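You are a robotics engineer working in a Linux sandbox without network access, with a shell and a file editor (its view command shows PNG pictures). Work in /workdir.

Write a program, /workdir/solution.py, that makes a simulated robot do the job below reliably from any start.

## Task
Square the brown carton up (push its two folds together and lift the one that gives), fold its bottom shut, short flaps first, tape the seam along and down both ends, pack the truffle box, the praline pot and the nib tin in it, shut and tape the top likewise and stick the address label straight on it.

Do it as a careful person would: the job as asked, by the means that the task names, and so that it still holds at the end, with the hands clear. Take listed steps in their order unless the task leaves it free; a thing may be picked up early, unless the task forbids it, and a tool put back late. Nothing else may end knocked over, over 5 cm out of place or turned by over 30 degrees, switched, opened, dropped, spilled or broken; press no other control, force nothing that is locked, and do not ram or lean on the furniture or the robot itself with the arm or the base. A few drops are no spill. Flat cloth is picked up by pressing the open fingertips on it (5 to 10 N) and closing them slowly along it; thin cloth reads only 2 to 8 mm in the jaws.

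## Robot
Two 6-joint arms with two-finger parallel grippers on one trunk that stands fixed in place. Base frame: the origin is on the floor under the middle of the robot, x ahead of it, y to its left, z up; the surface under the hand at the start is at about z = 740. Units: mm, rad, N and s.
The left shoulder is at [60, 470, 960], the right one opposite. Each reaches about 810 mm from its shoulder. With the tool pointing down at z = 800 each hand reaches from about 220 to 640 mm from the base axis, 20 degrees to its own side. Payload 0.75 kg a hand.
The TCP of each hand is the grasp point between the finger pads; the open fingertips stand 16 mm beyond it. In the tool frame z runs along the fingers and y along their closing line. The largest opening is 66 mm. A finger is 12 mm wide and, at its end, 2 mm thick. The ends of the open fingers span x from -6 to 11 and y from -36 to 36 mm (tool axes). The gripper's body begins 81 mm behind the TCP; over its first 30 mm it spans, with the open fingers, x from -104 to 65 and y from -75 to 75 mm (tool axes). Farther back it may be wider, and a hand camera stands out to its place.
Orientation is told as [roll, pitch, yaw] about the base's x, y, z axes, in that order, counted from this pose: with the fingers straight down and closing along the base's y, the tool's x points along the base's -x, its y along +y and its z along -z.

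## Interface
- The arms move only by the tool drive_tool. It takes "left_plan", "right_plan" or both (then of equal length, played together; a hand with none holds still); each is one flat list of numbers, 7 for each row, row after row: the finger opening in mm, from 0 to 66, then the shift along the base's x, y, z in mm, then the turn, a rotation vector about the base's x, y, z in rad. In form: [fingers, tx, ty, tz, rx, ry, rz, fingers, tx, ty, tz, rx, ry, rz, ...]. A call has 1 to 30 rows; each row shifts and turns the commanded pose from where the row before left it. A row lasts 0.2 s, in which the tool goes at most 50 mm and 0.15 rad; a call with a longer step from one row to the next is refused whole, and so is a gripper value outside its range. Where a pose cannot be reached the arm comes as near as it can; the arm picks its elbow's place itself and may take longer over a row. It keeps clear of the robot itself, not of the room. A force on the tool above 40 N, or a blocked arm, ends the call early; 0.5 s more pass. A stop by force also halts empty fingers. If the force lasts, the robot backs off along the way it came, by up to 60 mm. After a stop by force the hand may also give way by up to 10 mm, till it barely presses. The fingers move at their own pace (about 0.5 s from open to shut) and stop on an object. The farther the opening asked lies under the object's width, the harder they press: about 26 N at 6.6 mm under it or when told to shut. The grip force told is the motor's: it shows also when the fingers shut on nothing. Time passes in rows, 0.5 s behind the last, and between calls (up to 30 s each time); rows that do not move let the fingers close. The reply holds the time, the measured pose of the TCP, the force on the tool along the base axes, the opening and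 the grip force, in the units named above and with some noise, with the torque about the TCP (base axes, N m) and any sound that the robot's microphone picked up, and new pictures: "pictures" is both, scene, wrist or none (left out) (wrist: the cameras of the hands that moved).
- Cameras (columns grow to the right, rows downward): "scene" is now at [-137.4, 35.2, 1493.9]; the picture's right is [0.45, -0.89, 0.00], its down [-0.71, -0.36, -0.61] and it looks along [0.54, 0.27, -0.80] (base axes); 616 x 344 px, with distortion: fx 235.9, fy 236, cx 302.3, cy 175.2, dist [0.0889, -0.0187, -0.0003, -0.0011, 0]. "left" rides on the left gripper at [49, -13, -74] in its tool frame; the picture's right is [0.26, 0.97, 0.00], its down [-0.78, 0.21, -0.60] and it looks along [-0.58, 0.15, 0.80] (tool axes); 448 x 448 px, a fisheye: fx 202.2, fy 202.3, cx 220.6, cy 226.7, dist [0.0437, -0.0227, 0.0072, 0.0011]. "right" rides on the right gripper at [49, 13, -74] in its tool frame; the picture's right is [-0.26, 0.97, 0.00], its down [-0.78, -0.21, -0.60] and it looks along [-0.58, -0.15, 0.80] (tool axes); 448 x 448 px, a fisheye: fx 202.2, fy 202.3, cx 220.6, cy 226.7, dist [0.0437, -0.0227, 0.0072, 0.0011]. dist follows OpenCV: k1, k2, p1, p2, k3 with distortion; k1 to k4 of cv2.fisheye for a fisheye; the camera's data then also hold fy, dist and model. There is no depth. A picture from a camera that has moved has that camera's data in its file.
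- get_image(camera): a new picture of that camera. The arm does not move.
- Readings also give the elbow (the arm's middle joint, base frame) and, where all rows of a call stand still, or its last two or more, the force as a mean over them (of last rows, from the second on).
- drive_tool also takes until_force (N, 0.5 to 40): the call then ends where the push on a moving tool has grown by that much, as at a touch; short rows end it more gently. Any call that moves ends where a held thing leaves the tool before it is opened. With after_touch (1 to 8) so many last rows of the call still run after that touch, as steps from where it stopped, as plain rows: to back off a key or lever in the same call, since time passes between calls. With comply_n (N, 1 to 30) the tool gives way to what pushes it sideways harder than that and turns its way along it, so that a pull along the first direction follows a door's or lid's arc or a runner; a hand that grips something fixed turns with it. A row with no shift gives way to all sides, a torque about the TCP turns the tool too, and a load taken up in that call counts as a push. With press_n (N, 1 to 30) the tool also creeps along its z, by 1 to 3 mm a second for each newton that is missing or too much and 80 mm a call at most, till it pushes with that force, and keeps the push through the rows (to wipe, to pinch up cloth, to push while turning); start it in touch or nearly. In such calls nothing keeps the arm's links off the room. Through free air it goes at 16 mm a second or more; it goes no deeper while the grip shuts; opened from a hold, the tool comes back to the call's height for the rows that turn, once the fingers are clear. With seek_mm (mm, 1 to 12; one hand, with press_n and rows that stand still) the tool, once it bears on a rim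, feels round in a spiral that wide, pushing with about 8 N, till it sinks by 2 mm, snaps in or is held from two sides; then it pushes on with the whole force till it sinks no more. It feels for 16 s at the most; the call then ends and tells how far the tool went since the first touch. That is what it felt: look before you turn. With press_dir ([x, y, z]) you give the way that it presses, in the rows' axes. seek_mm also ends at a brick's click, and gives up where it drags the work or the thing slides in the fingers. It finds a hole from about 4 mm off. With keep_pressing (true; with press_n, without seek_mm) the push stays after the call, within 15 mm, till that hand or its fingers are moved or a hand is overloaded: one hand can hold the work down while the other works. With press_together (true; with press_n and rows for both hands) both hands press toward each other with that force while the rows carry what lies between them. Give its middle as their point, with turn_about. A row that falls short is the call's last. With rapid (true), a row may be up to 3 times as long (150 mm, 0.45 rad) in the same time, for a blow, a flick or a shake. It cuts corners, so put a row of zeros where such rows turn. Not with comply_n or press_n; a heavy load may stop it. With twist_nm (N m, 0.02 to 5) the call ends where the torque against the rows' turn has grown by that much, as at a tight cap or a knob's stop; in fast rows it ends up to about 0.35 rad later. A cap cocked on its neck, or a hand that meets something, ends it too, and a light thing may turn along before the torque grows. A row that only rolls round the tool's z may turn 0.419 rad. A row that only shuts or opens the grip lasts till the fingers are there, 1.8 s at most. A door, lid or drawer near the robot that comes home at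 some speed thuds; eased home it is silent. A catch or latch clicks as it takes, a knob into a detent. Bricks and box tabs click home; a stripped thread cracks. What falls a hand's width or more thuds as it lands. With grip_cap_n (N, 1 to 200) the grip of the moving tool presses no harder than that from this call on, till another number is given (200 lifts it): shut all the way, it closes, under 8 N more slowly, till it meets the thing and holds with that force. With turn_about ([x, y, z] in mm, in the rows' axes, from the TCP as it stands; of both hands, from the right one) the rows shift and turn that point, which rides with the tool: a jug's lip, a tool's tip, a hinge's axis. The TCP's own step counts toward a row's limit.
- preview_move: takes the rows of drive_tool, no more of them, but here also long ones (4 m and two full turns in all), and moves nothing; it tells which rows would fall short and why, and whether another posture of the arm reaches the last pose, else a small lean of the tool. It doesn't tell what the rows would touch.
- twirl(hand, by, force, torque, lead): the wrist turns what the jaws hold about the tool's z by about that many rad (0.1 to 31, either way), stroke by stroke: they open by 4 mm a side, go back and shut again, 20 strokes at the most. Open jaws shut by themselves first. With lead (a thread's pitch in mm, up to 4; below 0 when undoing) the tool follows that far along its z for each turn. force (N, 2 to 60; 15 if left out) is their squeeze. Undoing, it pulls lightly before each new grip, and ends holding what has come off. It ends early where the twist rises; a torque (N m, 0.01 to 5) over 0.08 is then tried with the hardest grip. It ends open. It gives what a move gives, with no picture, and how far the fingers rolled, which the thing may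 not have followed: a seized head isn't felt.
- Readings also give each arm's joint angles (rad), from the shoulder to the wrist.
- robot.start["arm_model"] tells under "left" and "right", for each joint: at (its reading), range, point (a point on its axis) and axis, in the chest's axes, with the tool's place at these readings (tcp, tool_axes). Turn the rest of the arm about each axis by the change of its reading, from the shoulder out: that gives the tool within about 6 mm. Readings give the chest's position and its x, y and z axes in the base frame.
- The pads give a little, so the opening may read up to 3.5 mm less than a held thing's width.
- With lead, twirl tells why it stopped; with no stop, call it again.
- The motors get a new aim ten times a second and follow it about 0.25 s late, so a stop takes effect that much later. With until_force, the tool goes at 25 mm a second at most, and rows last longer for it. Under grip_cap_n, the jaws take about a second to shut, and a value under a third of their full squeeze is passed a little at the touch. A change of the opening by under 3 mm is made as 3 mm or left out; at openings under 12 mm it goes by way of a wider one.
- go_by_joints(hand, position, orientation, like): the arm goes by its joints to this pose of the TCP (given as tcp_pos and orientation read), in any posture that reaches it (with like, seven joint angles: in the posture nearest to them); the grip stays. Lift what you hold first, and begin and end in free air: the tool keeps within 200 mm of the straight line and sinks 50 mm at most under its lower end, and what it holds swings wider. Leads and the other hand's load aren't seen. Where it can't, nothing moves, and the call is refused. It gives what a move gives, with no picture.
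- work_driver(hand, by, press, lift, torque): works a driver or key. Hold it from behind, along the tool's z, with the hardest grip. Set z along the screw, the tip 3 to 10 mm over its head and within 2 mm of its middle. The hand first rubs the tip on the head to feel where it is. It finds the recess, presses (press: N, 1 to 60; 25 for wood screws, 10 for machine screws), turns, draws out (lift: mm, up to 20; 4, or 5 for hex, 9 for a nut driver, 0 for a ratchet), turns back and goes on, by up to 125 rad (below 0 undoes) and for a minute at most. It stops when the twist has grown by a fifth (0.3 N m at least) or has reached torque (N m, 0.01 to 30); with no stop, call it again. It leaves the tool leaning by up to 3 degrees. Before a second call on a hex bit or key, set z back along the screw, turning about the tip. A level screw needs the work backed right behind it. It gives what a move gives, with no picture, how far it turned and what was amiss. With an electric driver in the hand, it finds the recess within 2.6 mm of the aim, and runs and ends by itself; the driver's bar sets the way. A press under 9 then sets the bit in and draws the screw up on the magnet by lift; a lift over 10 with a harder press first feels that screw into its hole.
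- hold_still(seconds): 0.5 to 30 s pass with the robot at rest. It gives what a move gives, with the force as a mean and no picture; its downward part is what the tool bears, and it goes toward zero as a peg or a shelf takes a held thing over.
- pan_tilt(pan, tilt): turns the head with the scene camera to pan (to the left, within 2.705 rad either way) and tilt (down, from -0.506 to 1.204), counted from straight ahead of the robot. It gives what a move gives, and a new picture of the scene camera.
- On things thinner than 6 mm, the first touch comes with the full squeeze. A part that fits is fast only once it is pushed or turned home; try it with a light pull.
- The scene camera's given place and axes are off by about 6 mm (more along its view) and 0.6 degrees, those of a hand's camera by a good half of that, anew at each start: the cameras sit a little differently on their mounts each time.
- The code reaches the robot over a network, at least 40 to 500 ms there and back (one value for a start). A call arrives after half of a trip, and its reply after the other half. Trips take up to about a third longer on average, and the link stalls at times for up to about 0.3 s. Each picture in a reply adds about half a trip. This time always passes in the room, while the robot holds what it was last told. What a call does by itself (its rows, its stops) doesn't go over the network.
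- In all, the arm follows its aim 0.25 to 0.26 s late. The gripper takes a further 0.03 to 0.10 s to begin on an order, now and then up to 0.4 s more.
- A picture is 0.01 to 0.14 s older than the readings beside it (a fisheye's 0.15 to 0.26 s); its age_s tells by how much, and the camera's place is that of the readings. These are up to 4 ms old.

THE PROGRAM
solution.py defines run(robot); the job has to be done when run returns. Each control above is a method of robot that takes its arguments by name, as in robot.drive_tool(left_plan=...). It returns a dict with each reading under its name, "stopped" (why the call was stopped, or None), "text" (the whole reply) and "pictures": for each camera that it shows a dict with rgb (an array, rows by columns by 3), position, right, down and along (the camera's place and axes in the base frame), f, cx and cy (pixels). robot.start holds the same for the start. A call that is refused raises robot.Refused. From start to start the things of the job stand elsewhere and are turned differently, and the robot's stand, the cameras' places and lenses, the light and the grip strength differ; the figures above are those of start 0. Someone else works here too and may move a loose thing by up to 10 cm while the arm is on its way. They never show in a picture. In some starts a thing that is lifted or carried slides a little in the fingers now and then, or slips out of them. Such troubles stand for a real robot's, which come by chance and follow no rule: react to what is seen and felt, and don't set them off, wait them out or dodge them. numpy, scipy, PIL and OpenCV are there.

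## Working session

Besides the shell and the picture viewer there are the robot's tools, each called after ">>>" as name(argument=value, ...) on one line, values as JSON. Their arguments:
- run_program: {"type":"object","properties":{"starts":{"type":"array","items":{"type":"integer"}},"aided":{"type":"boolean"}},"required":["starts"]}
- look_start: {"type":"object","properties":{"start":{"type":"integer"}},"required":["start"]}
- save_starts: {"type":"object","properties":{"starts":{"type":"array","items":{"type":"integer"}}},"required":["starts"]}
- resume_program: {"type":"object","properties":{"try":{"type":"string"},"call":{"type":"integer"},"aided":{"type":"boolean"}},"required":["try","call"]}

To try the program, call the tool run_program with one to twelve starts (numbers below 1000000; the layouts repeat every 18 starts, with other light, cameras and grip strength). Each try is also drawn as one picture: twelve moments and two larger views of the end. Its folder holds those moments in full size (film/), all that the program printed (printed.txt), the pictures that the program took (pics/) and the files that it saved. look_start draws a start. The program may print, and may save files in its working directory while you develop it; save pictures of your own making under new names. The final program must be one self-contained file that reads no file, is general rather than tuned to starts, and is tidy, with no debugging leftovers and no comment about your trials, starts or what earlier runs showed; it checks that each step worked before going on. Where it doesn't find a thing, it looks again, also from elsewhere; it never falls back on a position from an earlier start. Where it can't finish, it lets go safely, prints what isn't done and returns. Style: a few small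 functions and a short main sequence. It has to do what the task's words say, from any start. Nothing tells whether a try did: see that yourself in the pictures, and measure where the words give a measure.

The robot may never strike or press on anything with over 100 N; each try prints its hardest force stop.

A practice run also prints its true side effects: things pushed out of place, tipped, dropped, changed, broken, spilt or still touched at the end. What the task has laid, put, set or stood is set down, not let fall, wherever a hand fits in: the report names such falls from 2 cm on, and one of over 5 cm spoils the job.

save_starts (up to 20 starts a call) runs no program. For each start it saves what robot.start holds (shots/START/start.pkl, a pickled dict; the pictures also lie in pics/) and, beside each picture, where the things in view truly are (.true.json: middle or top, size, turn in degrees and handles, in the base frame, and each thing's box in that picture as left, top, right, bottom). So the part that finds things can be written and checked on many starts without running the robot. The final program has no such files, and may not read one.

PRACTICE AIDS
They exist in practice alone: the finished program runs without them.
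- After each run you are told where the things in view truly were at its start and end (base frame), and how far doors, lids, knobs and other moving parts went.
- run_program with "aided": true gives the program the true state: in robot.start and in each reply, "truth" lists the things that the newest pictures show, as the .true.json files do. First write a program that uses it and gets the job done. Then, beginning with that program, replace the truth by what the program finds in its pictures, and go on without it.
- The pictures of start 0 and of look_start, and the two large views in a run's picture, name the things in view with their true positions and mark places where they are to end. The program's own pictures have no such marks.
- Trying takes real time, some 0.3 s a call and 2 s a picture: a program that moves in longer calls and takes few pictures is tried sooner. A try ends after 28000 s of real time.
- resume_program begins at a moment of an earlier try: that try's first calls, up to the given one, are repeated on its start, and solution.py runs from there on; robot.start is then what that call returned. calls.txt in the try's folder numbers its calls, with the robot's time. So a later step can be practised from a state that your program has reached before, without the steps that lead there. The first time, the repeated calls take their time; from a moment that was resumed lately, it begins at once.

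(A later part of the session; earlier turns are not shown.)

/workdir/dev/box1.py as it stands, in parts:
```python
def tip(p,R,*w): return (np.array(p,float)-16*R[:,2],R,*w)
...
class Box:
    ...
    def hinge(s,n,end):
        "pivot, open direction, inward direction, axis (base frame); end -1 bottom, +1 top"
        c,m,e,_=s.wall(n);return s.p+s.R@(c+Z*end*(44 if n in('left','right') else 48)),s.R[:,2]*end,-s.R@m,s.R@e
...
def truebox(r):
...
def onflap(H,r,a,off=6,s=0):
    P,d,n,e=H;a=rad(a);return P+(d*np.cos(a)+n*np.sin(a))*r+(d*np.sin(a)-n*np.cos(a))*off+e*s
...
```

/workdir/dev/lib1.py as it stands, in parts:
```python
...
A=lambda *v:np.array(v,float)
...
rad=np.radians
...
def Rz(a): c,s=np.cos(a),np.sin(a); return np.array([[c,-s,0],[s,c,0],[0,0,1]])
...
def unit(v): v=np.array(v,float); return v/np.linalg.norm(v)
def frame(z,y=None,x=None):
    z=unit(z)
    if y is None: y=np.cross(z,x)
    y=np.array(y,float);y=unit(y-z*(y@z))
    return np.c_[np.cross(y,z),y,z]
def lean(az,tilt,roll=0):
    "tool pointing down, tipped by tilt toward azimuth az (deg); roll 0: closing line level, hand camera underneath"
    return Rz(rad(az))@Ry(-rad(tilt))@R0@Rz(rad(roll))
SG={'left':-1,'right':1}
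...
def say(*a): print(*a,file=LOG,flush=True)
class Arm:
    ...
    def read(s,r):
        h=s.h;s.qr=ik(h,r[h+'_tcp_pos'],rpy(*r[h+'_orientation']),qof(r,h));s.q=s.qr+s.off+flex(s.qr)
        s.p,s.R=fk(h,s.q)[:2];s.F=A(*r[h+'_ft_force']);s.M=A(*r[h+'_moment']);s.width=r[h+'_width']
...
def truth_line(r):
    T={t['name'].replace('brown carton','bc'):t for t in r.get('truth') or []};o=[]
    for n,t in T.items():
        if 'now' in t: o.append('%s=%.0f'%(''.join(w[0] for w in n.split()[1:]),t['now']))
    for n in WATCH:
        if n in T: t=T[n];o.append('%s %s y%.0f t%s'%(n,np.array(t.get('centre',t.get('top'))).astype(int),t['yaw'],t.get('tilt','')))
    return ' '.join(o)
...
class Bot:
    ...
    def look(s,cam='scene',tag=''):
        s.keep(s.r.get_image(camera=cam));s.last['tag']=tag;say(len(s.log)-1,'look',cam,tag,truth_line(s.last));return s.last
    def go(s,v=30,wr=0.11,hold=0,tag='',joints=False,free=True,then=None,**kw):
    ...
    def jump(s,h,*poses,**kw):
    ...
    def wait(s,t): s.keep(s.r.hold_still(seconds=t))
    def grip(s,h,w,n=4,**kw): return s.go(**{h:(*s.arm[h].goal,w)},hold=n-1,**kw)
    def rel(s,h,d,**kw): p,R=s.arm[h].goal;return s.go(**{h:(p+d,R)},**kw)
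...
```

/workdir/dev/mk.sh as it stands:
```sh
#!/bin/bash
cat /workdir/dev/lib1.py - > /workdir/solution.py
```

>>> resume_program(try="025_start0", call=53, aided=true)

```text
start 0: the program ran to its end; ended at 238 s after 37 calls; force stops 2, the hardest at 42 N; side effects: none; picture: runs/027_start0/film.png
truly, at the start (base frame, mm): truffle box middle [578.0, 88.0, 757.0], turned 3.0 degrees; brown carton inside top [438.0, -55.0, 818.0], turned -90.0 degrees; praline pot middle [405.0, 134.0, 773.0], turned 6.0 degrees; nib tin middle [380.0, 346.0, 776.0], turned 5.0 degrees; address label middle [615.0, 200.0, 815.0], turned -90.0 degrees; brown carton left bottom flap middle [398.0, -20.0, 748.0], turned to 0.0 degrees (shut 90.0, open 0.0); brown carton front bottom flap middle [394.0, -55.0, 742.0], turned to 0.0 degrees (shut 90.0, open 0.0); brown carton back bottom flap middle [394.0, -205.0, 751.0], turned to 0.0 degrees (shut 90.0, open 0.0); brown carton left wall middle [480.0, -20.0, 748.0], turned to 2.0 degrees (shut 90.0, open 0.0); brown carton back wall middle [480.0, -205.0, 751.0], turned to 178.0 degrees (shut 90.0, open 0.0); brown carton left top flap middle [562.0, -20.0, 748.0], turned to 0.0 degrees (shut 90.0, open 0.0); brown carton front top flap middle [566.0, -55.0, 742.0], turned to 0.0 degrees (shut 90.0, open 0.0)
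truly, at the end (base frame, mm): brown carton middle [330.0, -152.0, 864.0], turned -89.0 degrees; truffle box middle [578.0, 88.0, 757.0], turned 3.0 degrees; brown carton inside top [407.0, -151.0, 906.0], turned -89.0 degrees; praline pot middle [405.0, 134.0, 773.0], turned 6.0 degrees; nib tin middle [380.0, 346.0, 776.0], turned 5.0 degrees; address label middle [615.0, 200.0, 815.0], turned -90.0 degrees; brown carton left bottom flap middle [404.0, -80.0, 898.0], turned to 105.1 degrees (shut 90.0, open 0.0); brown carton front bottom flap middle [330.0, -152.0, 950.0], turned to 0.2 degrees (shut 90.0, open 0.0); brown carton back bottom flap middle [483.0, -157.0, 950.0], turned to 0.1 degrees (shut 90.0, open 0.0); brown carton left wall middle [405.0, -43.0, 864.0], turned to 87.3 degrees (shut 90.0, open 0.0); brown carton right bottom flap middle [409.0, -235.0, 930.0], turned to 55.1 degrees (shut 90.0, open 0.0); brown carton back wall middle [484.0, -157.0, 864.0], turned to 92.7 degrees (shut 90.0, open 0.0); brown carton left top flap middle [405.0, -43.0, 782.0], turned to 0.0 degrees (shut 90.0, open 0.0); brown carton right wall middle [408.0, -266.0, 864.0], turned to 87.3 degrees (shut 90.0, open 0.0); brown carton front top flap middle [330.0, -152.0, 778.0], turned to 0.5 degrees (shut 90.0, open 0.0); brown carton back top flap middle [483.0, -157.0, 778.0], turned to 0.6 degrees (shut 90.0, open 0.0)
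truly, parts that move: brown carton left bottom flap turns from 90 (shut) to 0 (open) degrees: 0 at the start, 0 to 163.7 on the way, 105.1 at the end; brown carton front bottom flap turns from 90 (shut) to 0 (open) degrees: 0 at the start, 0 to 0.2 on the way, 0.2 at the end; brown carton back bottom flap turns from 90 (shut) to 0 (open) degrees: 0 at the start, 0 to 0.1 on the way, 0.1 at the end; brown carton left wall turns from 90 (shut) to 0 (open) degrees: 2 at the start, 2 to 87.8 on the way, 87.3 at the end; brown carton back wall turns from 90 (shut) to 0 (open) degrees: 178 at the start, 92.2 to 178 on the way, 92.7 at the end; brown carton left top flap turns from 90 (shut) to 0 (open) degrees: 0 at the start, 0 to 0 on the way, 0 at the end; brown carton front top flap turns from 90 (shut) to 0 (open) degrees: 0 at the start, -2.2 to 2 on the way, 0.5 at the end; brown carton right bottom flap turns from 90 (shut) to 0 (open) degrees: 55.4 at the start, 55.1 to 90.1 on the way, 55.1 at the end
```

```bash
cd /workdir; cut -c1-200 $(ls -d runs/* | tail -1)/log.txt | sed 's/ [blrf]t*w*f*=-*0//g'; S=220 N=7 python3 dev/show.py - scene
```

```text
   >> taken
1 look scene  rbf=55 lbf=45 rw=88 lw=88 bbf=0 fbf=0 bw=92 btf=-1
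    box [ 397. -171.  864.] a [-0.03  1.   -0.  ] c [-0. -0. -1.] th 88 n11 e1.4
2  t143  L [ 331  200 1062] e[ 1.   0.1 12.1] 1.5d F[ 6 -4  1] w49.9 R [ 401 -301 1024] e[-0.5 -0.5  4.5] 1.2d F[ 2  0 -4] w49.7 | 
3  t149  R [ 401 -264  997] e[ 0.4 -1.1 -1.8] 0.4d F[-4 -4 -3] w49.7 | 
4  t150  R [ 401 -262  974] e[0.6 0.5 0. ] 0.4d F[-1  0  3] w49.7 | 
5  t153  R [ 401 -261  926] e[0.5 1.6 2.5] 0.6d F[-4 -2  6] w47.1 | rbf=90 rw=88 bbf=0 fbf=0 bw=92 lbf=45 btf=-1 ftf=2 lw=88
   >> stopped in row 7 (right hand): the force on the tool passed its limit at 42 N (the readings are from after the stop); the commanded pose is now the measured one
6 down t155  R [ 414 -261  927] e[13.9  1.6 31.3] 4.3d F[-2 -1  4] w47.1 | rbf=88 rw=88 bbf=0 fbf=0 bw=92 lbf=45 btf=9 ftf=-1 lw=88
    box [ 411. -171.  864.] a [-0.03  1.    0.  ] c [-0.01 -0.   -1.  ] th 88 n12 e1.8
7 w38 t159  R [ 416 -261  927] e[15.3  6.6 31.4] 5.5d F[ 3  1 38] w38.0 | rbf=88 rw=87 bbf=0 fbf=0 bw=93 lbf=45 btf=5 ftf=-1 lw=87
8 w30 t160  R [ 413 -266  927] e[12.4  5.9 31.5] 5.3d F[ 6  2 24] w29.9 | rbf=88 rw=87 bbf=0 fbf=0 bw=93 lbf=45 btf=2 ftf=1 lw=87
9 w24 t162  R [ 412 -268  927] e[11.8  6.8 31.2] 5.2d F[ 3  2 23] w23.9 | rbf=88 rw=88 bbf=0 fbf=0 bw=92 lbf=45 btf=2 ftf=2 lw=88
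10 w18 t163  R [ 412 -270  927] e[11.6  7.6 31.3] 5.2d F[ 4  3 24] w17.7 | rbf=88 rw=88 bbf=0 fbf=0 bw=92 lbf=45 btf=2 ftf=2 lw=88
   >> taken
12 look scene  rbf=88 rw=88 bbf=0 fbf=0 bw=92 lbf=45 btf=2 ftf=2 lw=88
    box [ 408. -166.  865.] a [-0.04  1.    0.01] c [ 0.    0.01 -1.  ] th 88 n11 e2.1
13  t167  R [ 413 -258  928] e[12.7  4.6 31.8] 5.3d F[-6 -4 26] w47.8 | 
14 off t170  R [ 403 -261 1001] e[2.2 1.4 7.3] 1.3d F[ 0  0 -3] w47.8 | rbf=55 bbf=0 fbf=0 rw=88 bw=92 lbf=45 lw=88 ftf=2
    box [ 401. -166.  864.] a [-0.02  1.   -0.  ] c [-0. -0. -1.] th 88 n11 e1.1
15  t171  R [ 404 -259  999] e[ 0.5 -0.7  0.2] 0.6d F[-5 -3 -1] w47.8 | 
16  t172  R [ 404 -257  974] e[0.3 0.6 0.4] 0.2d F[1 0 2] w47.8 | 
17  t175  R [ 404 -255  927] e[0.6 2.6 2.5] 0.5d F[1 0 6] w48.1 | rbf=90 rw=88 bbf=0 fbf=0 bw=92 lbf=45 ftf=2 lw=88
   >> stopped in row 8 (right hand): the force on the tool passed its limit at 41 N (the readings are from after the stop); the commanded pose is now the measured one
18 down t177  R [ 417 -255  927] e[13.4  2.6 31.3] 4.3d F[-3 -1  4] w48.1 | rbf=89 rw=88 bbf=0 fbf=0 bw=92 lbf=45 btf=9 ftf=-2 lw=88
    box [ 414. -166.  864.] a [-0.02  1.    0.  ] c [-0.01 -0.   -1.  ] th 88 n12 e2.0
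19 w38 t181  R [ 418 -256  927] e[14.1  7.1 31.5] 5.5d F[ 0  1 35] w38.0 | rbf=88 rw=87 bbf=0 fbf=0 bw=93 lbf=45 btf=3 ftf=-2 lw=87
20 w24 t183  R [ 415 -262  928] e[11.1  7.7 31.6] 5.2d F[ 3  2 22] w23.9 | rbf=88 rw=87 bbf=0 fbf=0 bw=93 lbf=45 btf=1 ftf=1 lw=87
21 w18 t184  R [ 414 -265  927] e[10.7  7.7 31.1] 5.1d F[ 5  3 23] w17.9 | rbf=88 rw=87 bbf=0 fbf=0 bw=93 lbf=45 btf=1 ftf=1 lw=87
   >> taken
23 look scene  rbf=89 rw=87 bbf=0 fbf=0 bw=93 lbf=45 ftf=1 lw=87
    box [ 410. -162.  866.] a [-0.04  1.    0.02] c [ 0.    0.02 -1.  ] th 87 n12 e1.4
24  t206  R [ 416 -255  927] e[12.3  3.2 31.4] 5.3d F[-6 -5 30] w48.1 | 
25 off t209  R [ 406 -257 1001] e[2.  1.1 7.2] 1.2d F[ 2 -1 -3] w48.1 | rbf=55 bbf=0 fbf=0 rw=88 bw=92 lbf=45 lw=88 btf=-1 ftf=2
    box [ 403. -163.  864.] a [-0.01  1.    0.  ] c [ 0.  0. -1.] th 88 n12 e1.7
26  t212  R [400 -71 997] e[-0.4 -0.3 -1.8] 0.5d F[-6 -8 -3] w48.1 | 
27  t213  R [402 -69 975] e[1.3 1.5 0.9] 0.4d F[8 9 2] w48.1 | 
28  t216  R [402 -71 928] e[ 0.8 -0.6  4.1] 0.5d F[ 0 -1  7] w48.4 | lbf=90 lw=88 fbf=0 bbf=0 bw=92 rbf=55 ftf=1 rw=88
29 down t218  R [401 -70 901] e[0.4 0.7 5. ] 0.4d F[1 0 6] w48.1 | lbf=124 lw=88 fbf=0 bw=92 bbf=0 ftf=1 rbf=55 rw=88
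    box [ 403. -163.  864.] a [-0.01  1.    0.  ] c [ 0.  0. -1.] th 88 n12 e1.7
30 w38 t220  R [402 -68 898] e[ 1.6 -1.8  2.3] 0.4d F[-6 -7  2] w38.5 | lbf=129 lw=88 bw=92 fbf=0 bbf=0 ftf=1 rbf=55 rw=88
   >> stopped in row 5 (right hand): the held thing left the tool; the commanded pose is now the measured one
31 w24 t222  R [403 -62 899] e[ 1.7 -2.8  3.3] 0.3d F[-6 -8 -1] w24.4 | lbf=143 lw=88 bw=92 fbf=0 bbf=0 btf=1 rbf=55 rw=88
   >> stopped in row 3 (right hand): the held thing left the tool; the commanded pose is now the measured one
32 w18 t224  R [404 -54 905] e[2.7 1.7 8.9] 1.2d F[-4 -7 -1] w19.0 | lbf=147 lw=87 fbf=0 bw=93 bbf=0 btf=1 rbf=55 rw=87
   >> stopped in row 3 (right hand): the held thing left the tool; the commanded pose is now the measured one
33 w12 t225  R [405 -52 906] e[ 4.1  0.6 10. ] 1.9d F[4 4 0] w10.1 | lbf=164 lw=87 fbf=0 bw=93 bbf=0 btf=1 rbf=55 rw=87
   >> taken
35 look scene  lbf=154 lw=87 fbf=0 bw=93 bbf=0 btf=1 rbf=55 rw=87
    box [ 407. -155.  865.] a [-0.02  1.    0.  ] c [ 0.  0. -1.] th 87 n12 e1.6
36  t235  R [403 -67 909] e[ 2.   3.8 12.5] 1.6d F[ 7  8 -1] w47.6 | 
37 off t238  R [ 403  -69 1005] e[ 2.1  1.8 10.6] 1.5d F[-5 -7 -3] w47.6 | lbf=105 fbf=0 bbf=0 lw=87 rbf=55 bw=93 rw=87 btf=1
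    box [ 407. -155.  864.] a [-0.01  1.   -0.  ] c [ 0. -0. -1.] th 87 n11 e1.4
```

```bash
cd /workdir
python3 - <<'E'
s=open('dev/lib1.py').read()
s=s.replace("""    for n,t in T.items():
        if 'now' in t: o.append(""","""    for n,t in sorted(T.items()):
        if 'now' in t and abs(t['now'])>2.5 and 'back wall' not in n and 'right wall' not in n: o.append(""")
open('dev/lib1.py','w').write(s)
E
cat > dev/fold1.py <<'E'
def ends(B):
    return ('left','right') if B.R[1,0]>0 else ('right','left')
def sides(B):
    return ('front','back') if B.R[0,1]>0 else ('back','front')
def shorts(b,B,end):
    H=dict(zip(SG,(B.hinge(n,end) for n in ends(B))))
    def f(h,r,a,off,t): m=H[h][2];return tip(onflap(H[h],r,a,off),lean(np.degrees(np.arctan2(m[1],m[0])),t,0),50)
    both=lambda *k:{h:f(h,*k) for h in SG}
    for h in SG: p,R,w=f(h,55,0,40,55);b.jump(h,(p+Z*50,R,w),f(h,50,90,4,50))
    b.go(**both(58,0,15,55),v=15,hold=2)
    for a,r,t in ((10,58,55),(30,58,55),(50,55,55),(70,50,52),(95,45,50),(100,45,50)):
        b.go(**both(r,a,7,t),v=6,hold=1,tag='s%d'%a)
    b.wait(2);b.look()
    b.go(**{h:[f(h,50,a,10,55) for a in(70,50,30)] for h in SG},v=10)
    b.go(left=(A(330,200,1050),lean(-70,40)),right=(b.R.p+Z*60,b.R.R),pictures='scene');return truebox(b.last)
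def crease(b,B,n,end,w=26,t=4):
    P,d,m,e=B.hinge(n,end);R=frame(-Z,y=m*np.sign(m[1]))
    at=lambda w,z,gap:tip(P+m*(w/2-2-gap)+Z*z,R,w)
    b.jump('right',at(58,85,10),at(48,-25,10))
    b.go(right=at(58,50,10),v=15,hold=2)
    b.go(right=at(58,0,10),v=6,hold=1)
    b.go(right=at(58,-27,10),v=5,hold=2,tag='down')
    b.go(right=at(50,-27,2),v=5,hold=2,pictures='scene')
    for k in range(2): b.go(right=at(w,-27,0),v=4,hold=3,pictures='scene',free=False,tag='w%d'%w)
    b.wait(t)
    b.go(right=at(54,-27,6),v=5,hold=2,free=False)
    b.go(right=at(54,85,6),v=12,hold=1,pictures='scene',tag='off');return truebox(b.last)
def longs(b,B,end):
    H=dict(zip(SG,(B.hinge(n,end) for n in sides(B))))
    def f(h,r,a,off,t=50): return tip(onflap(H[h],r,a,off),lean({'left':-58,'right':110}[h],t,0),0)
    both=lambda *k:{h:f(h,*k) for h in SG}
    for h in SG: b.jump(h,f(h,105,0,22),f(h,55,90,5))
    b.go(**both(62,0,18),v=15,hold=2)
    for a,r in ((5,62),(15,62),(25,62),(35,62),(45,62),(55,60),(65,60),(75,58),(85,55),(90,55)):
        b.go(**both(r,a,6),v=6,hold=1,tag='l%d'%a,pictures='scene')
    b.wait(6);truebox(b.look())
    b.go(**{h:[f(h,58,a,10) for a in(70,50,35)] for h in SG},v=10)
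    b.go(**{h:(b.arm[h].p+Z*40-Y*90*SG[h],b.arm[h].R) for h in SG},pictures='scene',tag='off');return truebox(b.last)
E
cat > dev/e16.py <<'E'
def main(b):
    B=truebox(b.look())
    B=shorts(b,B,-1)
    B=crease(b,B,'right',-1)
    B=crease(b,B,'left',-1)
    b.rel('right',-Y*150)
    B=longs(b,B,-1)
E
cat dev/box1.py dev/fold1.py dev/e16.py | dev/mk.sh; python3 dev/dry.py 024 36 | tail -14
```

```text
ok
```

>>> resume_program(try="024_start0", call=37, aided=true)

```text
start 0: the program ran to its end; ended at 208 s after 52 calls; force stops 0; side effects: none; picture: runs/028_start0/film.png
truly, at the start (base frame, mm): truffle box middle [578.0, 88.0, 757.0], turned 3.0 degrees; brown carton inside top [438.0, -55.0, 818.0], turned -90.0 degrees; praline pot middle [405.0, 134.0, 773.0], turned 6.0 degrees; nib tin middle [380.0, 346.0, 776.0], turned 5.0 degrees; address label middle [615.0, 200.0, 815.0], turned -90.0 degrees; brown carton left bottom flap middle [398.0, -20.0, 748.0], turned to 0.0 degrees (shut 90.0, open 0.0); brown carton front bottom flap middle [394.0, -55.0, 742.0], turned to 0.0 degrees (shut 90.0, open 0.0); brown carton back bottom flap middle [394.0, -205.0, 751.0], turned to 0.0 degrees (shut 90.0, open 0.0); brown carton left wall middle [480.0, -20.0, 748.0], turned to 2.0 degrees (shut 90.0, open 0.0); brown carton back wall middle [480.0, -205.0, 751.0], turned to 178.0 degrees (shut 90.0, open 0.0); brown carton left top flap middle [562.0, -20.0, 748.0], turned to 0.0 degrees (shut 90.0, open 0.0); brown carton front top flap middle [566.0, -55.0, 742.0], turned to 0.0 degrees (shut 90.0, open 0.0)
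truly, at the end (base frame, mm): brown carton middle [318.0, -149.0, 864.0], turned -95.0 degrees; truffle box middle [578.0, 88.0, 757.0], turned 3.0 degrees; praline pot middle [405.0, 134.0, 773.0], turned 6.0 degrees; nib tin middle [380.0, 346.0, 776.0], turned 5.0 degrees; address label middle [615.0, 200.0, 815.0], turned -90.0 degrees; brown carton right bottom flap middle [390.0, -232.0, 909.0], turned to 88.8 degrees (shut 90.0, open 0.0); brown carton front bottom flap middle [349.0, -152.0, 935.0], turned to 52.4 degrees (shut 90.0, open 0.0); brown carton left bottom flap middle [399.0, -85.0, 909.0], turned to 88.8 degrees (shut 90.0, open 0.0); brown carton back bottom flap middle [441.0, -166.0, 935.0], turned to 52.6 degrees (shut 90.0, open 0.0); brown carton right wall middle [386.0, -270.0, 864.0], turned to 87.4 degrees (shut 90.0, open 0.0); brown carton left wall middle [404.0, -47.0, 864.0], turned to 87.4 degrees (shut 90.0, open 0.0); brown carton back wall middle [471.0, -168.0, 864.0], turned to 92.6 degrees (shut 90.0, open 0.0); brown carton right top flap middle [385.0, -270.0, 782.0], turned to -0.0 degrees (shut 90.0, open 0.0); brown carton left top flap middle [404.0, -47.0, 782.0], turned to 0.0 degrees (shut 90.0, open 0.0); brown carton front top flap middle [320.0, -149.0, 778.0], turned to 1.8 degrees (shut 90.0, open 0.0); brown carton back top flap middle [470.0, -168.0, 778.0], turned to 2.0 degrees (shut 90.0, open 0.0)
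truly, parts that move: brown carton left bottom flap turns from 90 (shut) to 0 (open) degrees: 0 at the start, 0 to 142.9 on the way, 88.8 at the end; brown carton front bottom flap turns from 90 (shut) to 0 (open) degrees: 0 at the start, 0 to 90.3 on the way, 52.4 at the end; brown carton back bottom flap turns from 90 (shut) to 0 (open) degrees: 0 at the start, 0 to 90.3 on the way, 52.6 at the end; brown carton left wall turns from 90 (shut) to 0 (open) degrees: 2 at the start, 2 to 89.9 on the way, 87.4 at the end; brown carton back wall turns from 90 (shut) to 0 (open) degrees: 178 at the start, 90.1 to 178 on the way, 92.6 at the end; brown carton left top flap turns from 90 (shut) to 0 (open) degrees: 0 at the start, 0 to 0 on the way, 0 at the end; brown carton front top flap turns from 90 (shut) to 0 (open) degrees: 0 at the start, -0.1 to 3.3 on the way, 1.8 at the end; brown carton right bottom flap turns from 90 (shut) to 0 (open) degrees: -0 at the start, -0 to 139 on the way, 88.8 at the end
```

```bash
cd /workdir; cut -c1-200 $(ls -d runs/* | tail -1)/log.txt | grep -v taken
```

```text
1 look scene  lw=90
    box [ 400. -174.  864.] a [-0.01  1.    0.  ] c [-0.  0. -1.] th 90 n11 e1.1
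2  t103  L [ 400  -10 1017] e[-0.5 -0.8 -5.7] 0.8d F[-7  5 -1] w49.9 | 
3  t107  R [ 401 -338 1019] e[ 0.5  1.4 -3.1] 0.6d F[ 7 -1 -1] w49.7 | 
4  t109  L [401 -33 975] e[ 1.4  0.5 -0.2] 0.3d F[-6  6  1] w49.9 R [ 402 -314  972] e[ 1.3  0.  -3. ] 0.2d F[0 0 2] w49.7 | 
5 s10 t111  L [402 -50 976] e[2.5 2.2 0. ] 0.3d F[-7  8  0] w49.9 R [ 401 -299  972] e[ 0.1 -3.5 -3.6] 0.6d F[ 2 -2  0] w49.7 | 
6 s30 t112  L [408 -67 972] e[8.2 4.5 1.2] 1.0d F[-7 12  1] w49.9 R [ 404 -281  972] e[ 2.4 -5.   1. ] 0.8d F[-3 -5  2] w49.7 | 
7 s50 t114  L [405 -85 961] e[4.9 1.3 3.5] 0.6d F[-5 10  3] w49.9 R [ 404 -262  961] e[ 2.8 -0.8  3.2] 0.6d F[-1 -6  5] w49.7 | 
8 s70 t115  L [398 -96 947] e[-1.6 -1.7  5.4] 1.0d F[-3  7  5] w49.7 R [ 401 -248  943] e[-0.5  5.6  1.6] 0.7d F[-1 -2  5] w49.7 | 
9 s95 t117  L [ 388 -103  923] e[-11.5  -7.7   1.2] 1.0d F[-3  5  5] w49.9 R [ 399 -248  922] e[-2.4  4.6  0.2] 0.7d F[-1  0  6] w49.7 | 
10 s100 t118  L [394 -99 916] e[-5.4 -3.3 -1.5] 0.6d F[ 1 -1  6] w49.9 R [ 400 -249  918] e[-1.5  4.1  0.6] 0.4d F[0 1 6] w49.7 | 
12 look scene  ftf=3 lbf=102 lw=88 rbf=104
13  t122  L [402 -62 958] e[ 2.4  3.  -7.9] 0.8d F[ 7 -9 -2] w49.9 R [ 399 -286  964] e[-1.7 -2.9 -1.1] 0.4d F[ 0  0 -4] w49.7 | 
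14  t125  L [ 329  202 1056] e[-0.8  1.8  5.6] 1.0d F[ 4 -4  1] w49.9 R [ 399 -287 1025] e[-0.6 -1.1  0.2] 0.4d F[ 1  0 -3] w49.7 | lbf=57 lw=88 rbf=58
    box [ 397. -170.  864.] a [-0.01  1.   -0.  ] c [-0. -0. -1.] th 88 n11 e0.8
15  t131  R [ 399 -267 1006] e[ 0.1 -2.1 -2.7] 0.3d F[-5 -4 -1] w57.7 | 
16  t132  R [ 399 -265  973] e[ 0.1  0.5 -0.7] 0.4d F[ 0 -1  3] w57.7 | 
17  t135  R [ 400 -263  925] e[1.3 2.3 1.3] 0.4d F[0 1 4] w57.7 | 
18 down t137  R [ 400 -266  898] e[ 0.9 -0.6  1.5] 0.2d F[2 1 6] w57.7 | 
19  t138  R [ 401 -265  897] e[ 1.8 -4.1  0.3] 0.5d F[-6 -4  2] w50.2 | lbf=57 lw=88 rbf=121
20 w26 t140  R [ 397 -267  897] e[-2.2  3.5  0.4] 0.4d F[5 3 0] w27.6 | lbf=57 lw=88 rbf=139
21 w26 t142  R [ 397 -268  897] e[-2.3  3.4  0.4] 0.4d F[4 3 0] w27.3 | lbf=57 lw=88 rbf=139
23  t147  R [ 398 -261  895] e[-1.5  2.5 -1.8] 0.4d F[-5 -3  0] w54.6 | 
24 off t150  R [ 397 -262 1007] e[-2.3  1.3 -1.9] 0.3d F[ 2  0 -3] w54.3 | lbf=57 lw=88 rbf=83
    box [ 392. -170.  864.] a [-0.02  1.    0.  ] c [ 0.  0. -1.] th 88 n11 e1.1
25  t153  R [ 389  -75 1008] e[-1.1  0.5 -1.3] 0.6d F[-7 -9 -3] w58.5 | 
26  t154  R [389 -74 973] e[-0.4  1.4 -0.9] 0.4d F[ 8 10  0] w58.5 | 
27  t157  R [390 -75 927] e[0.2 0.3 3. ] 0.5d F[-1  0  6] w58.8 | 
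28 down t159  R [390 -74 898] e[0.2 1.6 0.8] 0.2d F[0 0 6] w58.5 | 
29  t160  R [390 -79 895] e[ 0.   0.5 -2.4] 0.2d F[6 8 1] w50.7 | lbf=126 lw=88 rbf=83
30 w26 t162  R [391 -74 895] e[ 1.3 -4.9 -2.3] 0.6d F[-3 -5  0] w27.0 | lbf=143 lw=88 rbf=83
31 w26 t163  R [391 -74 895] e[ 1.3 -4.7 -2.3] 0.6d F[-2 -4  0] w27.0 | lbf=143 lw=88 rbf=83
33  t169  R [391 -79 897] e[ 1.4 -1.4  0.4] 0.3d F[8 8 1] w54.1 | 
34 off t172  R [ 391  -81 1008] e[ 1.9 -3.7 -1.2] 0.3d F[-8 -9 -3] w53.8 | lbf=85 lw=88 rbf=83
    box [ 393. -166.  864.] a [-0.01  1.    0.  ] c [-0.  0. -1.] th 88 n11 e1.2
35  t174  R [ 389 -225 1011] e[-0.6  2.   2.4] 0.3d F[7 4 1] w53.8 | 
36  t178  L [ 286 -155 1021] e[-2.5 -0.8 -6.2] 1.3d F[-3  9 -1] w0.0 | 
37  t184  R [ 494 -180 1026] e[-2.3 -1.  -1.4] 0.5d F[-8 -1 -1] w0.0 | 
38  t185  L [ 294 -155  987] e[ 2.1 -0.9  2.9] 0.3d F[ 1 -1  2] w0.0 R [ 494 -180  984] e[ 1.2 -0.3 -0.6] 0.4d F[-1  0  1] w0.0 | 
39 l5 t187  L [ 308 -152  981] e[-1.4  1.8 -4. ] 0.5d F[-4 10 -1] w0.0 R [ 477 -181  985] e[ 1.8 -1.2  0.6] 0.3d F[10  2  0] w0.0 | lbf=85 lw=88 rbf=83
40 l15 t188  L [ 310 -159  984] e[-9.8 -5.5  0.8] 1.1d F[-5  7 -1] w0.0 R [ 468 -183  985] e[ 3.5 -3.   1.4] 0.8d F[ 7  1 -2] w0.0 | bbf=7 fbf=4 lbf=85 lw=88 rbf=83
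41 l25 t189  L [ 317 -159  984] e[-13.8  -6.    3.4] 1.7d F[-8 10  2] w0.0 R [ 458 -182  984] e[ 4.2 -2.6  2.9] 1.3d F[13  2  1] w0.0 | bbf=13 fbf=11 lbf=85 lw=89 rbf=83
42 l35 t190  L [ 328 -161  981] e[-13.1  -7.8   4. ] 1.8d F[-10   9   2] w0.0 R [ 450 -182  982] e[ 5.5 -2.6  5.6] 1.6d F[13  1  3] w0.0 | bbf=20 fbf=22 lbf=85 lw=89 rbf=83
43 l45 t192  L [ 343 -159  972] e[-6.6 -6.1  2.1] 1.2d F[-9  5  3] w0.0 R [ 436 -181  974] e[ 0.6 -0.8  3.6] 0.5d F[11  1  3] w0.0 | bbf=38 fbf=38 lbf=86 lw=90 rbf=86
44 l55 t193  L [ 358 -154  963] e[ 1.8 -1.   1.2] 0.4d F[-8  6  4] w0.0 R [ 427 -178  961] e[-2.4  2.5 -0.9] 0.4d F[10  1  4] w0.0 | bbf=58 fbf=52 lbf=88 lw=89 rbf=88
45 l65 t194  L [ 365 -153  955] e[3.1 0.2 1.5] 0.3d F[-8  4  5] w0.0 R [ 421 -178  953] e[-1.7  2.3 -0.4] 0.7d F[12  3  3] w0.0 | bbf=68 fbf=64 lbf=88 lw=89 rbf=89
46 l75 t195  L [ 381 -145  943] e[16.6  8.1  0.3] 1.5d F[-1 -3  7] w0.0 R [ 414 -176  938] e[-6.5  4.7 -4.7] 1.2d F[0 0 5] w0.0 | bbf=84 btf=5 fbf=75 lbf=89 lw=87 rbf=90
47 l85 t196  L [ 383 -143  935] e[18.3 10.2  1.8] 2.0d F[ 0 -2  7] w0.0 R [ 416 -177  932] e[-4.5  3.2 -1.1] 1.3d F[-2 -2  7] w0.0 | bbf=90 btf=4 fbf=83 lbf=90 lw=87 rbf=90
48 l90 t197  L [ 373 -148  928] e[ 8.4  4.6 -0.5] 0.9d F[-1  1  6] w0.0 R [ 420 -177  932] e[0.6 3.2 3.3] 0.5d F[ 1  1 11] w0.0 | bbf=90 btf=4 fbf=90 lbf=90 lw=87 rbf=90
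50 look scene  bbf=90 btf=4 fbf=90 lbf=90 lw=87 rbf=90
    box [ 397. -158.  864.] a [0.08 1.   0.  ] c [ 0.  0. -1.] th 87 n11 e1.0
51  t206  L [ 332 -152  963] e[ -2.9   1.4 -12.5] 1.2d F[  4 -13  -1] w0.0 R [ 448 -184  967] e[-1.5 -4.  -8.5] 1.2d F[-6 -2 -1] w0.0 | 
52 off t208  L [ 332  -63 1003] e[-0.  -1.   0.2] 0.4d F[  4 -10   1] w0.0 R [ 449 -275 1007] e[ 1.3 -1.2  0. ] 0.5d F[8 1 0] w0.0 | bbf=53 fbf=52 lbf=89 lw=87 rbf=89
    box [ 395. -159.  864.] a [ 0.08  1.   -0.  ] c [-0. -0. -1.] th 87 n11 e1.1
```

```bash
cd /workdir
tail -2 runs/028_start0/calls.txt
cat > dev/gun1.py <<'E'
GAM=rad(37.5)
GT=np.c_[A(-np.cos(GAM),0,-np.sin(GAM)),Y,A(np.sin(GAM),0,-np.cos(GAM))]  # tool axes in gun frame
GP=A(-45,-17,-5)
RO=A(141.5,-51,0)
def gunR(t,phi):
    w=np.cross(Z,t);return np.c_[-Z,np.cross(w,-Z),w]@Rz(-rad(phi))
def gun(p,t,phi):
    G=gunR(t,phi);return (p+G@(GP-RO),G@GT)
def inhand(b):
    t=b.T['red tape gun'];c=A(*t['centre']);h=A(*t['handles'][0]);d=(c-h)@b.R.R
    say('    gun c in tool',(c-b.R.p)@b.R.R,'expect',-GP@GT,'gam %.1f yaw %.1f'%(np.degrees(np.arctan2(d[2],-d[0])),np.degrees(np.arcsin(d[1]/np.linalg.norm(d)))-10.3),'M',b.R.M)
def pick(b):
    G=Rz(rad(10));g=A(504,-466,769)+G@GP;D=G@GT
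    b.jump('right',(g+Z*150,D,50),(g,D))
    b.go(right=(g+Z*20,D),v=15,hold=2)
    b.go(right=(g,D),v=5,hold=2)
    b.grip('right',0,tag='grip',free=False)
    b.rel('right',Z*60,v=8,hold=3,tag='lift',free=False)
    b.rel('right',Z*260,v=20,hold=3,pictures='both',tag='lift');inhand(b)
def seam(B):
    t=unit(B.R[:,0]*A(1,1,0));t*=np.sign(t[1]);return B.p+Z*50,t
def holddown(b,B,s=85,f=4):
    c,t=seam(B);R=lean(np.degrees(np.arctan2(-t[1],-t[0])),50,0);at=lambda z:tip(c+t*s+Z*z,R,66)
    b.jump('left',at(75),at(0))
    b.go(left=at(50),v=10,hold=1)
    for z in(35,20,10,4): b.go(left=at(z),v=5,hold=1)
    b.L.push=-Z*f
    b.go(left=at(4),hold=2,pictures='scene',tag='hold',free=False);return truebox(b.last)
E
cat > dev/e17.py <<'E'
def main(b):
    B=truebox(b.look())
    pick(b)
    B=holddown(b,B)
    c,t=seam(B);e=c-t*114
    b.jump('right',gun(e-t*60+Z*30,t,10),gun(e-t*12-Z*45,t,10),gun(c+Z*12,t,10),gun(c+t*126-Z*45,t,-45),wr=.08,hold=2,pictures='both');inhand(b)
    b.go(right=gun(e-t*35-Z*45,t,10),v=15,hold=2)
    b.go(right=gun(e-t*12-Z*45,t,10),v=5,hold=2,pictures='both',tag='touch');inhand(b)
    b.R.push=t*4
    b.go(right=gun(e-t*12-Z*45,t,10),hold=4,pictures='both',free=False,tag='press');inhand(b);truebox(b.last)
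    b.go(right=gun(e-t*12,t,10),v=5,hold=2,pictures='both',free=False,tag='up');truebox(b.last)
    for a in(30,60,90):
        n=-t*np.cos(rad(a))+Z*np.sin(rad(a));b.R.push=-n*5
        b.go(right=gun(e+n*12,t,10),v=3,hold=1,free=False)
    for s in(40,80,120): b.go(right=gun(e+t*s+Z*12,t,10),v=5,hold=2,pictures='both',free=False,tag='s%d'%s)
    inhand(b);truebox(b.last);b.look('left')
E
cat dev/box1.py dev/gun1.py dev/e17.py | dev/mk.sh; Q=1 python3 dev/dry.py 028 52 | tail -14
```

```text
88 206.2 s drive_tool
89 207.5 s drive_tool
      q [ 0.82  0.68  1.22  0.91  0.8  -1.35] [-0.15 -0.24  1.89  0.25  0.88 -0.42]
      q [ 0.82  0.68  1.22  0.91  0.8  -1.35] [ 0.38 -0.63  2.19 -0.4   0.72 -2.41]
      q [ 0.82  0.68  1.22  0.91  0.8  -1.35] [ 0.38 -0.63  2.19 -0.4   0.72 -2.41]
      q [ 0.82  0.68  1.22  0.91  0.8  -1.35] [ 0.5  -0.54  2.39 -0.74  0.54 -1.98]
      q [ 0.82  0.68  1.22  0.91  0.8  -1.35] [ 0.6  -0.49  2.35 -0.83  0.6  -1.83]
      q [ 0.82  0.68  1.22  0.91  0.8  -1.35] [ 0.6  -0.49  2.35 -0.83  0.6  -1.83]
      q [ 0.82  0.68  1.22  0.91  0.8  -1.35] [ 0.6  -0.53  2.22 -0.69  0.72 -2.02]
      q [ 0.82  0.68  1.22  0.91  0.8  -1.35] [ 0.6  -0.53  2.2  -0.68  0.74 -2.03]
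      q [ 0.82  0.68  1.22  0.91  0.8  -1.35] [ 0.62 -0.52  2.18 -0.68  0.76 -2.02]
      q [ 0.82  0.68  1.22  0.91  0.8  -1.35] [ 0.64 -0.5   2.17 -0.7   0.77 -2.  ]
      q [ 0.82  0.68  1.22  0.91  0.8  -1.35] [ 0.77 -0.4   2.09 -0.79  0.84 -1.85]
      q [ 0.82  0.68  1.22  0.91  0.8  -1.35] [ 0.87 -0.3   2.   -0.84  0.9  -1.74]
      q [ 0.82  0.68  1.22  0.91  0.8  -1.35] [ 0.95 -0.19  1.9  -0.87  0.95 -1.67]
ok
```

>>> resume_program(try="028_start0", call=89, aided=true)

```text
start 0: the program ran to its end; ended at 266 s after 27 calls; force stops 0; side effects: order box back bottom is still touched; order box front bottom is still touched; order gun is still touched; picture: runs/029_start0/film.png
truly, at the start (base frame, mm): truffle box middle [578.0, 88.0, 757.0], turned 3.0 degrees; brown carton inside top [438.0, -55.0, 818.0], turned -90.0 degrees; praline pot middle [405.0, 134.0, 773.0], turned 6.0 degrees; nib tin middle [380.0, 346.0, 776.0], turned 5.0 degrees; address label middle [615.0, 200.0, 815.0], turned -90.0 degrees; brown carton left bottom flap middle [398.0, -20.0, 748.0], turned to 0.0 degrees (shut 90.0, open 0.0); brown carton front bottom flap middle [394.0, -55.0, 742.0], turned to 0.0 degrees (shut 90.0, open 0.0); brown carton back bottom flap middle [394.0, -205.0, 751.0], turned to 0.0 degrees (shut 90.0, open 0.0); brown carton left wall middle [480.0, -20.0, 748.0], turned to 2.0 degrees (shut 90.0, open 0.0); brown carton back wall middle [480.0, -205.0, 751.0], turned to 178.0 degrees (shut 90.0, open 0.0); brown carton left top flap middle [562.0, -20.0, 748.0], turned to 0.0 degrees (shut 90.0, open 0.0); brown carton front top flap middle [566.0, -55.0, 742.0], turned to 0.0 degrees (shut 90.0, open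 0.0)
truly, at the end (base frame, mm): brown carton middle [323.0, -138.0, 873.0], turned -95.0 degrees; truffle box middle [578.0, 88.0, 757.0], turned 3.0 degrees; brown carton inside top [400.0, -141.0, 915.0], turned -95.0 degrees; praline pot middle [405.0, 134.0, 773.0], turned 6.0 degrees; nib tin middle [380.0, 346.0, 776.0], turned 5.0 degrees; address label middle [615.0, 200.0, 815.0], turned -90.0 degrees; brown carton left bottom flap middle [404.0, -70.0, 910.0], turned to 90.0 degrees (shut 90.0, open 0.0); brown carton left wall middle [408.0, -36.0, 863.0], turned to 87.6 degrees (shut 90.0, open 0.0); red tape gun middle [394.0, -274.0, 1050.0], turned -116.0 degrees; brown carton front bottom flap middle [361.0, -137.0, 921.0], turned to 90.3 degrees (shut 90.0, open 0.0); brown carton back bottom flap middle [438.0, -149.0, 922.0], turned to 88.4 degrees (shut 90.0, open 0.0); brown carton back wall middle [475.0, -157.0, 873.0], turned to 92.4 degrees (shut 90.0, open 0.0); brown carton left top flap middle [407.0, -44.0, 781.0], turned to 0.0 degrees (shut 90.0, open 0.0); brown carton right bottom flap middle [395.0, -217.0, 924.0], turned to 90.0 degrees (shut 90.0, open 0.0); brown carton front top flap middle [321.0, -146.0, 787.0], turned to -0.7 degrees (shut 90.0, open 0.0); brown carton right wall middle [390.0, -258.0, 883.0], turned to 87.6 degrees (shut 90.0, open 0.0)
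truly, parts that move: brown carton left bottom flap turns from 90 (shut) to 0 (open) degrees: 0 at the start, 0 to 142.9 on the way, 90 at the end; brown carton front bottom flap turns from 90 (shut) to 0 (open) degrees: 0 at the start, 0 to 90.3 on the way, 90.3 at the end; brown carton back bottom flap turns from 90 (shut) to 0 (open) degrees: 0 at the start, 0 to 90.3 on the way, 88.4 at the end; brown carton left wall turns from 90 (shut) to 0 (open) degrees: 2 at the start, 2 to 89.9 on the way, 87.6 at the end; brown carton back wall turns from 90 (shut) to 0 (open) degrees: 178 at the start, 90.1 to 178 on the way, 92.4 at the end; brown carton left top flap turns from 90 (shut) to 0 (open) degrees: 0 at the start, 0 to 0 on the way, 0 at the end; brown carton front top flap turns from 90 (shut) to 0 (open) degrees: 0 at the start, -0.7 to 3.3 on the way, -0.7 at the end; brown carton right bottom flap turns from 90 (shut) to 0 (open) degrees: -0 at the start, -0 to 139 on the way, 90 at the end
```

```bash
cd /workdir; cut -c1-200 $(ls -d runs/* | tail -1)/log.txt | grep -v taken; S=320 N=4 W=70 C=[400,-180,930] python3 dev/show.py - scene,left $(seq 14 40)
```

```text
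1 look scene  bbf=53 fbf=52 lbf=89 lw=87 rbf=89
    box [ 395. -159.  864.] a [ 0.08  1.   -0.  ] c [-0. -0. -1.] th 87 n11 e1.1
2  t212  R [ 463 -491  921] e[ 0.5 -0.7  6.7] 1.2d F[ 6 -1 -2] w50.4 | 
3  t214  R [ 457 -490  778] e[-5.2  0.2 -5.6] 0.8d F[-2  1  4] w50.4 | 
4  t216  R [ 462 -493  763] e[-0.7 -2.1 -1.2] 0.7d F[-3  1  3] w50.4 | 
5 grip t218  R [ 462 -492  763] e[-0.8 -1.7 -1.2] 0.5d F[-4  0  3] w21.8 | 
6 lift t220  R [ 461 -492  821] e[-1.7 -1.4 -3.3] 0.9d F[ 4 -2 -8] w21.8 | 
7 lift t224  R [ 460 -492 1086] e[-2.2 -1.7  1.6] 0.6d F[ 2  0 -8] w21.8 | bbf=53 fbf=52 lbf=89 lw=87 rbf=89
    gun c in tool [-37.22  25.63  25.1 ] expect [-38.74  17.    23.43] gam 38.5 yaw 0.3 M [-0.07  0.12 -0.06]
8  t228  L [ 403  -58 1004] e[0.6 3.7 4.4] 0.3d F[-7  8 -2] w65.5 | 
9  t230  L [404 -61 978] e[1.8 1.  3.6] 0.6d F[ 1 -1  3] w65.5 | 
10  t231  L [403 -62 961] e[ 1.  -0.4  1.3] 0.6d F[-1  2  4] w65.8 | 
11  t232  L [402 -63 949] e[-0.  -1.6  4.5] 0.6d F[ 2 -1  6] w65.8 | 
12  t234  L [403 -63 939] e[ 0.4 -1.6  4.8] 0.7d F[ 3 -1 10] w65.8 | 
13  t235  L [401 -64 933] e[-1.5 -2.5  4.8] 0.8d F[ 2 -2 11] w65.8 | 
14 hold t236  L [405 -61 929] e[2.  1.  0.3] 0.5d F[ 4 -4 16] w65.5 | bbf=89 fbf=90 lbf=90 lw=87 rbf=90
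    box [ 395. -159.  864.] a [ 0.08  1.   -0.  ] c [ 0. -0. -1.] th 87 n10 e0.7
16  t245  R [ 381 -397 1129] e[0.6 0.9 6.9] 0.9d F[ 5  1 -2] w21.8 | bbf=89 fbf=90 lbf=90 lw=87 rbf=90
    gun c in tool [-39.41  12.02  24.6 ] expect [-38.74  17.    23.43] gam 39.0 yaw 0.1 M [ 0.09  0.1  -0.01]
17  t247  R [ 383 -372 1044] e[ 1.   1.1 -3.2] 0.5d F[ 0 -1 -1] w21.8 | 
18 touch t249  R [ 385 -352 1044] e[ 1.3 -1.5 -2.6] 1.1d F[-3 -4 -6] w21.8 | bbf=89 fbf=90 lbf=90 lw=87 rbf=90
    gun c in tool [-38.88  13.09  24.44] expect [-38.74  17.    23.43] gam 38.6 yaw -0.1 M [-0.03 -0.15  0.08]
19 press t251  R [ 383 -344 1044] e[-0.9  6.4 -2.3] 2.3d F[-2 -5 -6] w21.8 | bbf=89 fbf=90 lbf=90 lw=87 rbf=90
    gun c in tool [-39.06  13.75  24.55] expect [-38.74  17.    23.43] gam 38.6 yaw 0.9 M [-0.63  0.16 -0.08]
    box [ 395. -155.  867.] a [ 0.08  1.   -0.03] c [-0.   -0.03 -1.  ] th 87 n10 e1.7
20 up t253  R [ 380 -341 1093] e[-3.7  9.1  1.6] 2.0d F[ 2 -2 -8] w21.8 | bbf=89 fbf=90 lbf=90 lw=87 rbf=90
    box [ 396. -150.  871.] a [ 0.08  0.99 -0.07] c [-0.01 -0.07 -1.  ] th 87 n10 e1.8
21  t255  R [ 378 -339 1095] e[-6.4  9.3 -3.1] 2.2d F[ 0 -5 -7] w21.8 | 
22  t256  R [ 379 -340 1091] e[ -5.2   4.7 -11.2] 2.6d F[-3 -7 -7] w21.8 | 
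23  t258  R [ 381 -341 1092] e[ -3.5  -3.1 -12. ] 2.7d F[-3 -6 -6] w21.8 | 
   >> heard: rip
24 s40 t260  R [ 387 -308 1091] e[ -0.7 -10.1 -12.6] 4.0d F[-4 -8 -7] w23.7 | bbf=89 fbf=90 lbf=90 lw=87 rbf=90
25 s80 t263  R [ 393 -272 1089] e[  2.  -13.1 -14.9] 5.9d F[ -3 -11  -6] w27.0 | bbf=89 fbf=90 lbf=90 lw=87 rbf=90
26 s120 t265  R [ 404 -243 1090] e[  9.1 -24.7 -13.4] 8.1d F[ -1 -18  -3] w30.2 | bbf=88 fbf=90 lbf=90 lw=88 rbf=90
    gun c in tool [-34.96  32.87  19.06] expect [-38.74  17.    23.43] gam 33.9 yaw 21.9 M [-1.54 -0.1   0.25]
    box [ 399. -147.  873.] a [ 0.08  0.99 -0.09] c [-0.01 -0.09 -1.  ] th 88 n9 e1.3
27 look left  bbf=88 fbf=90 lbf=90 lw=88 rbf=90
```

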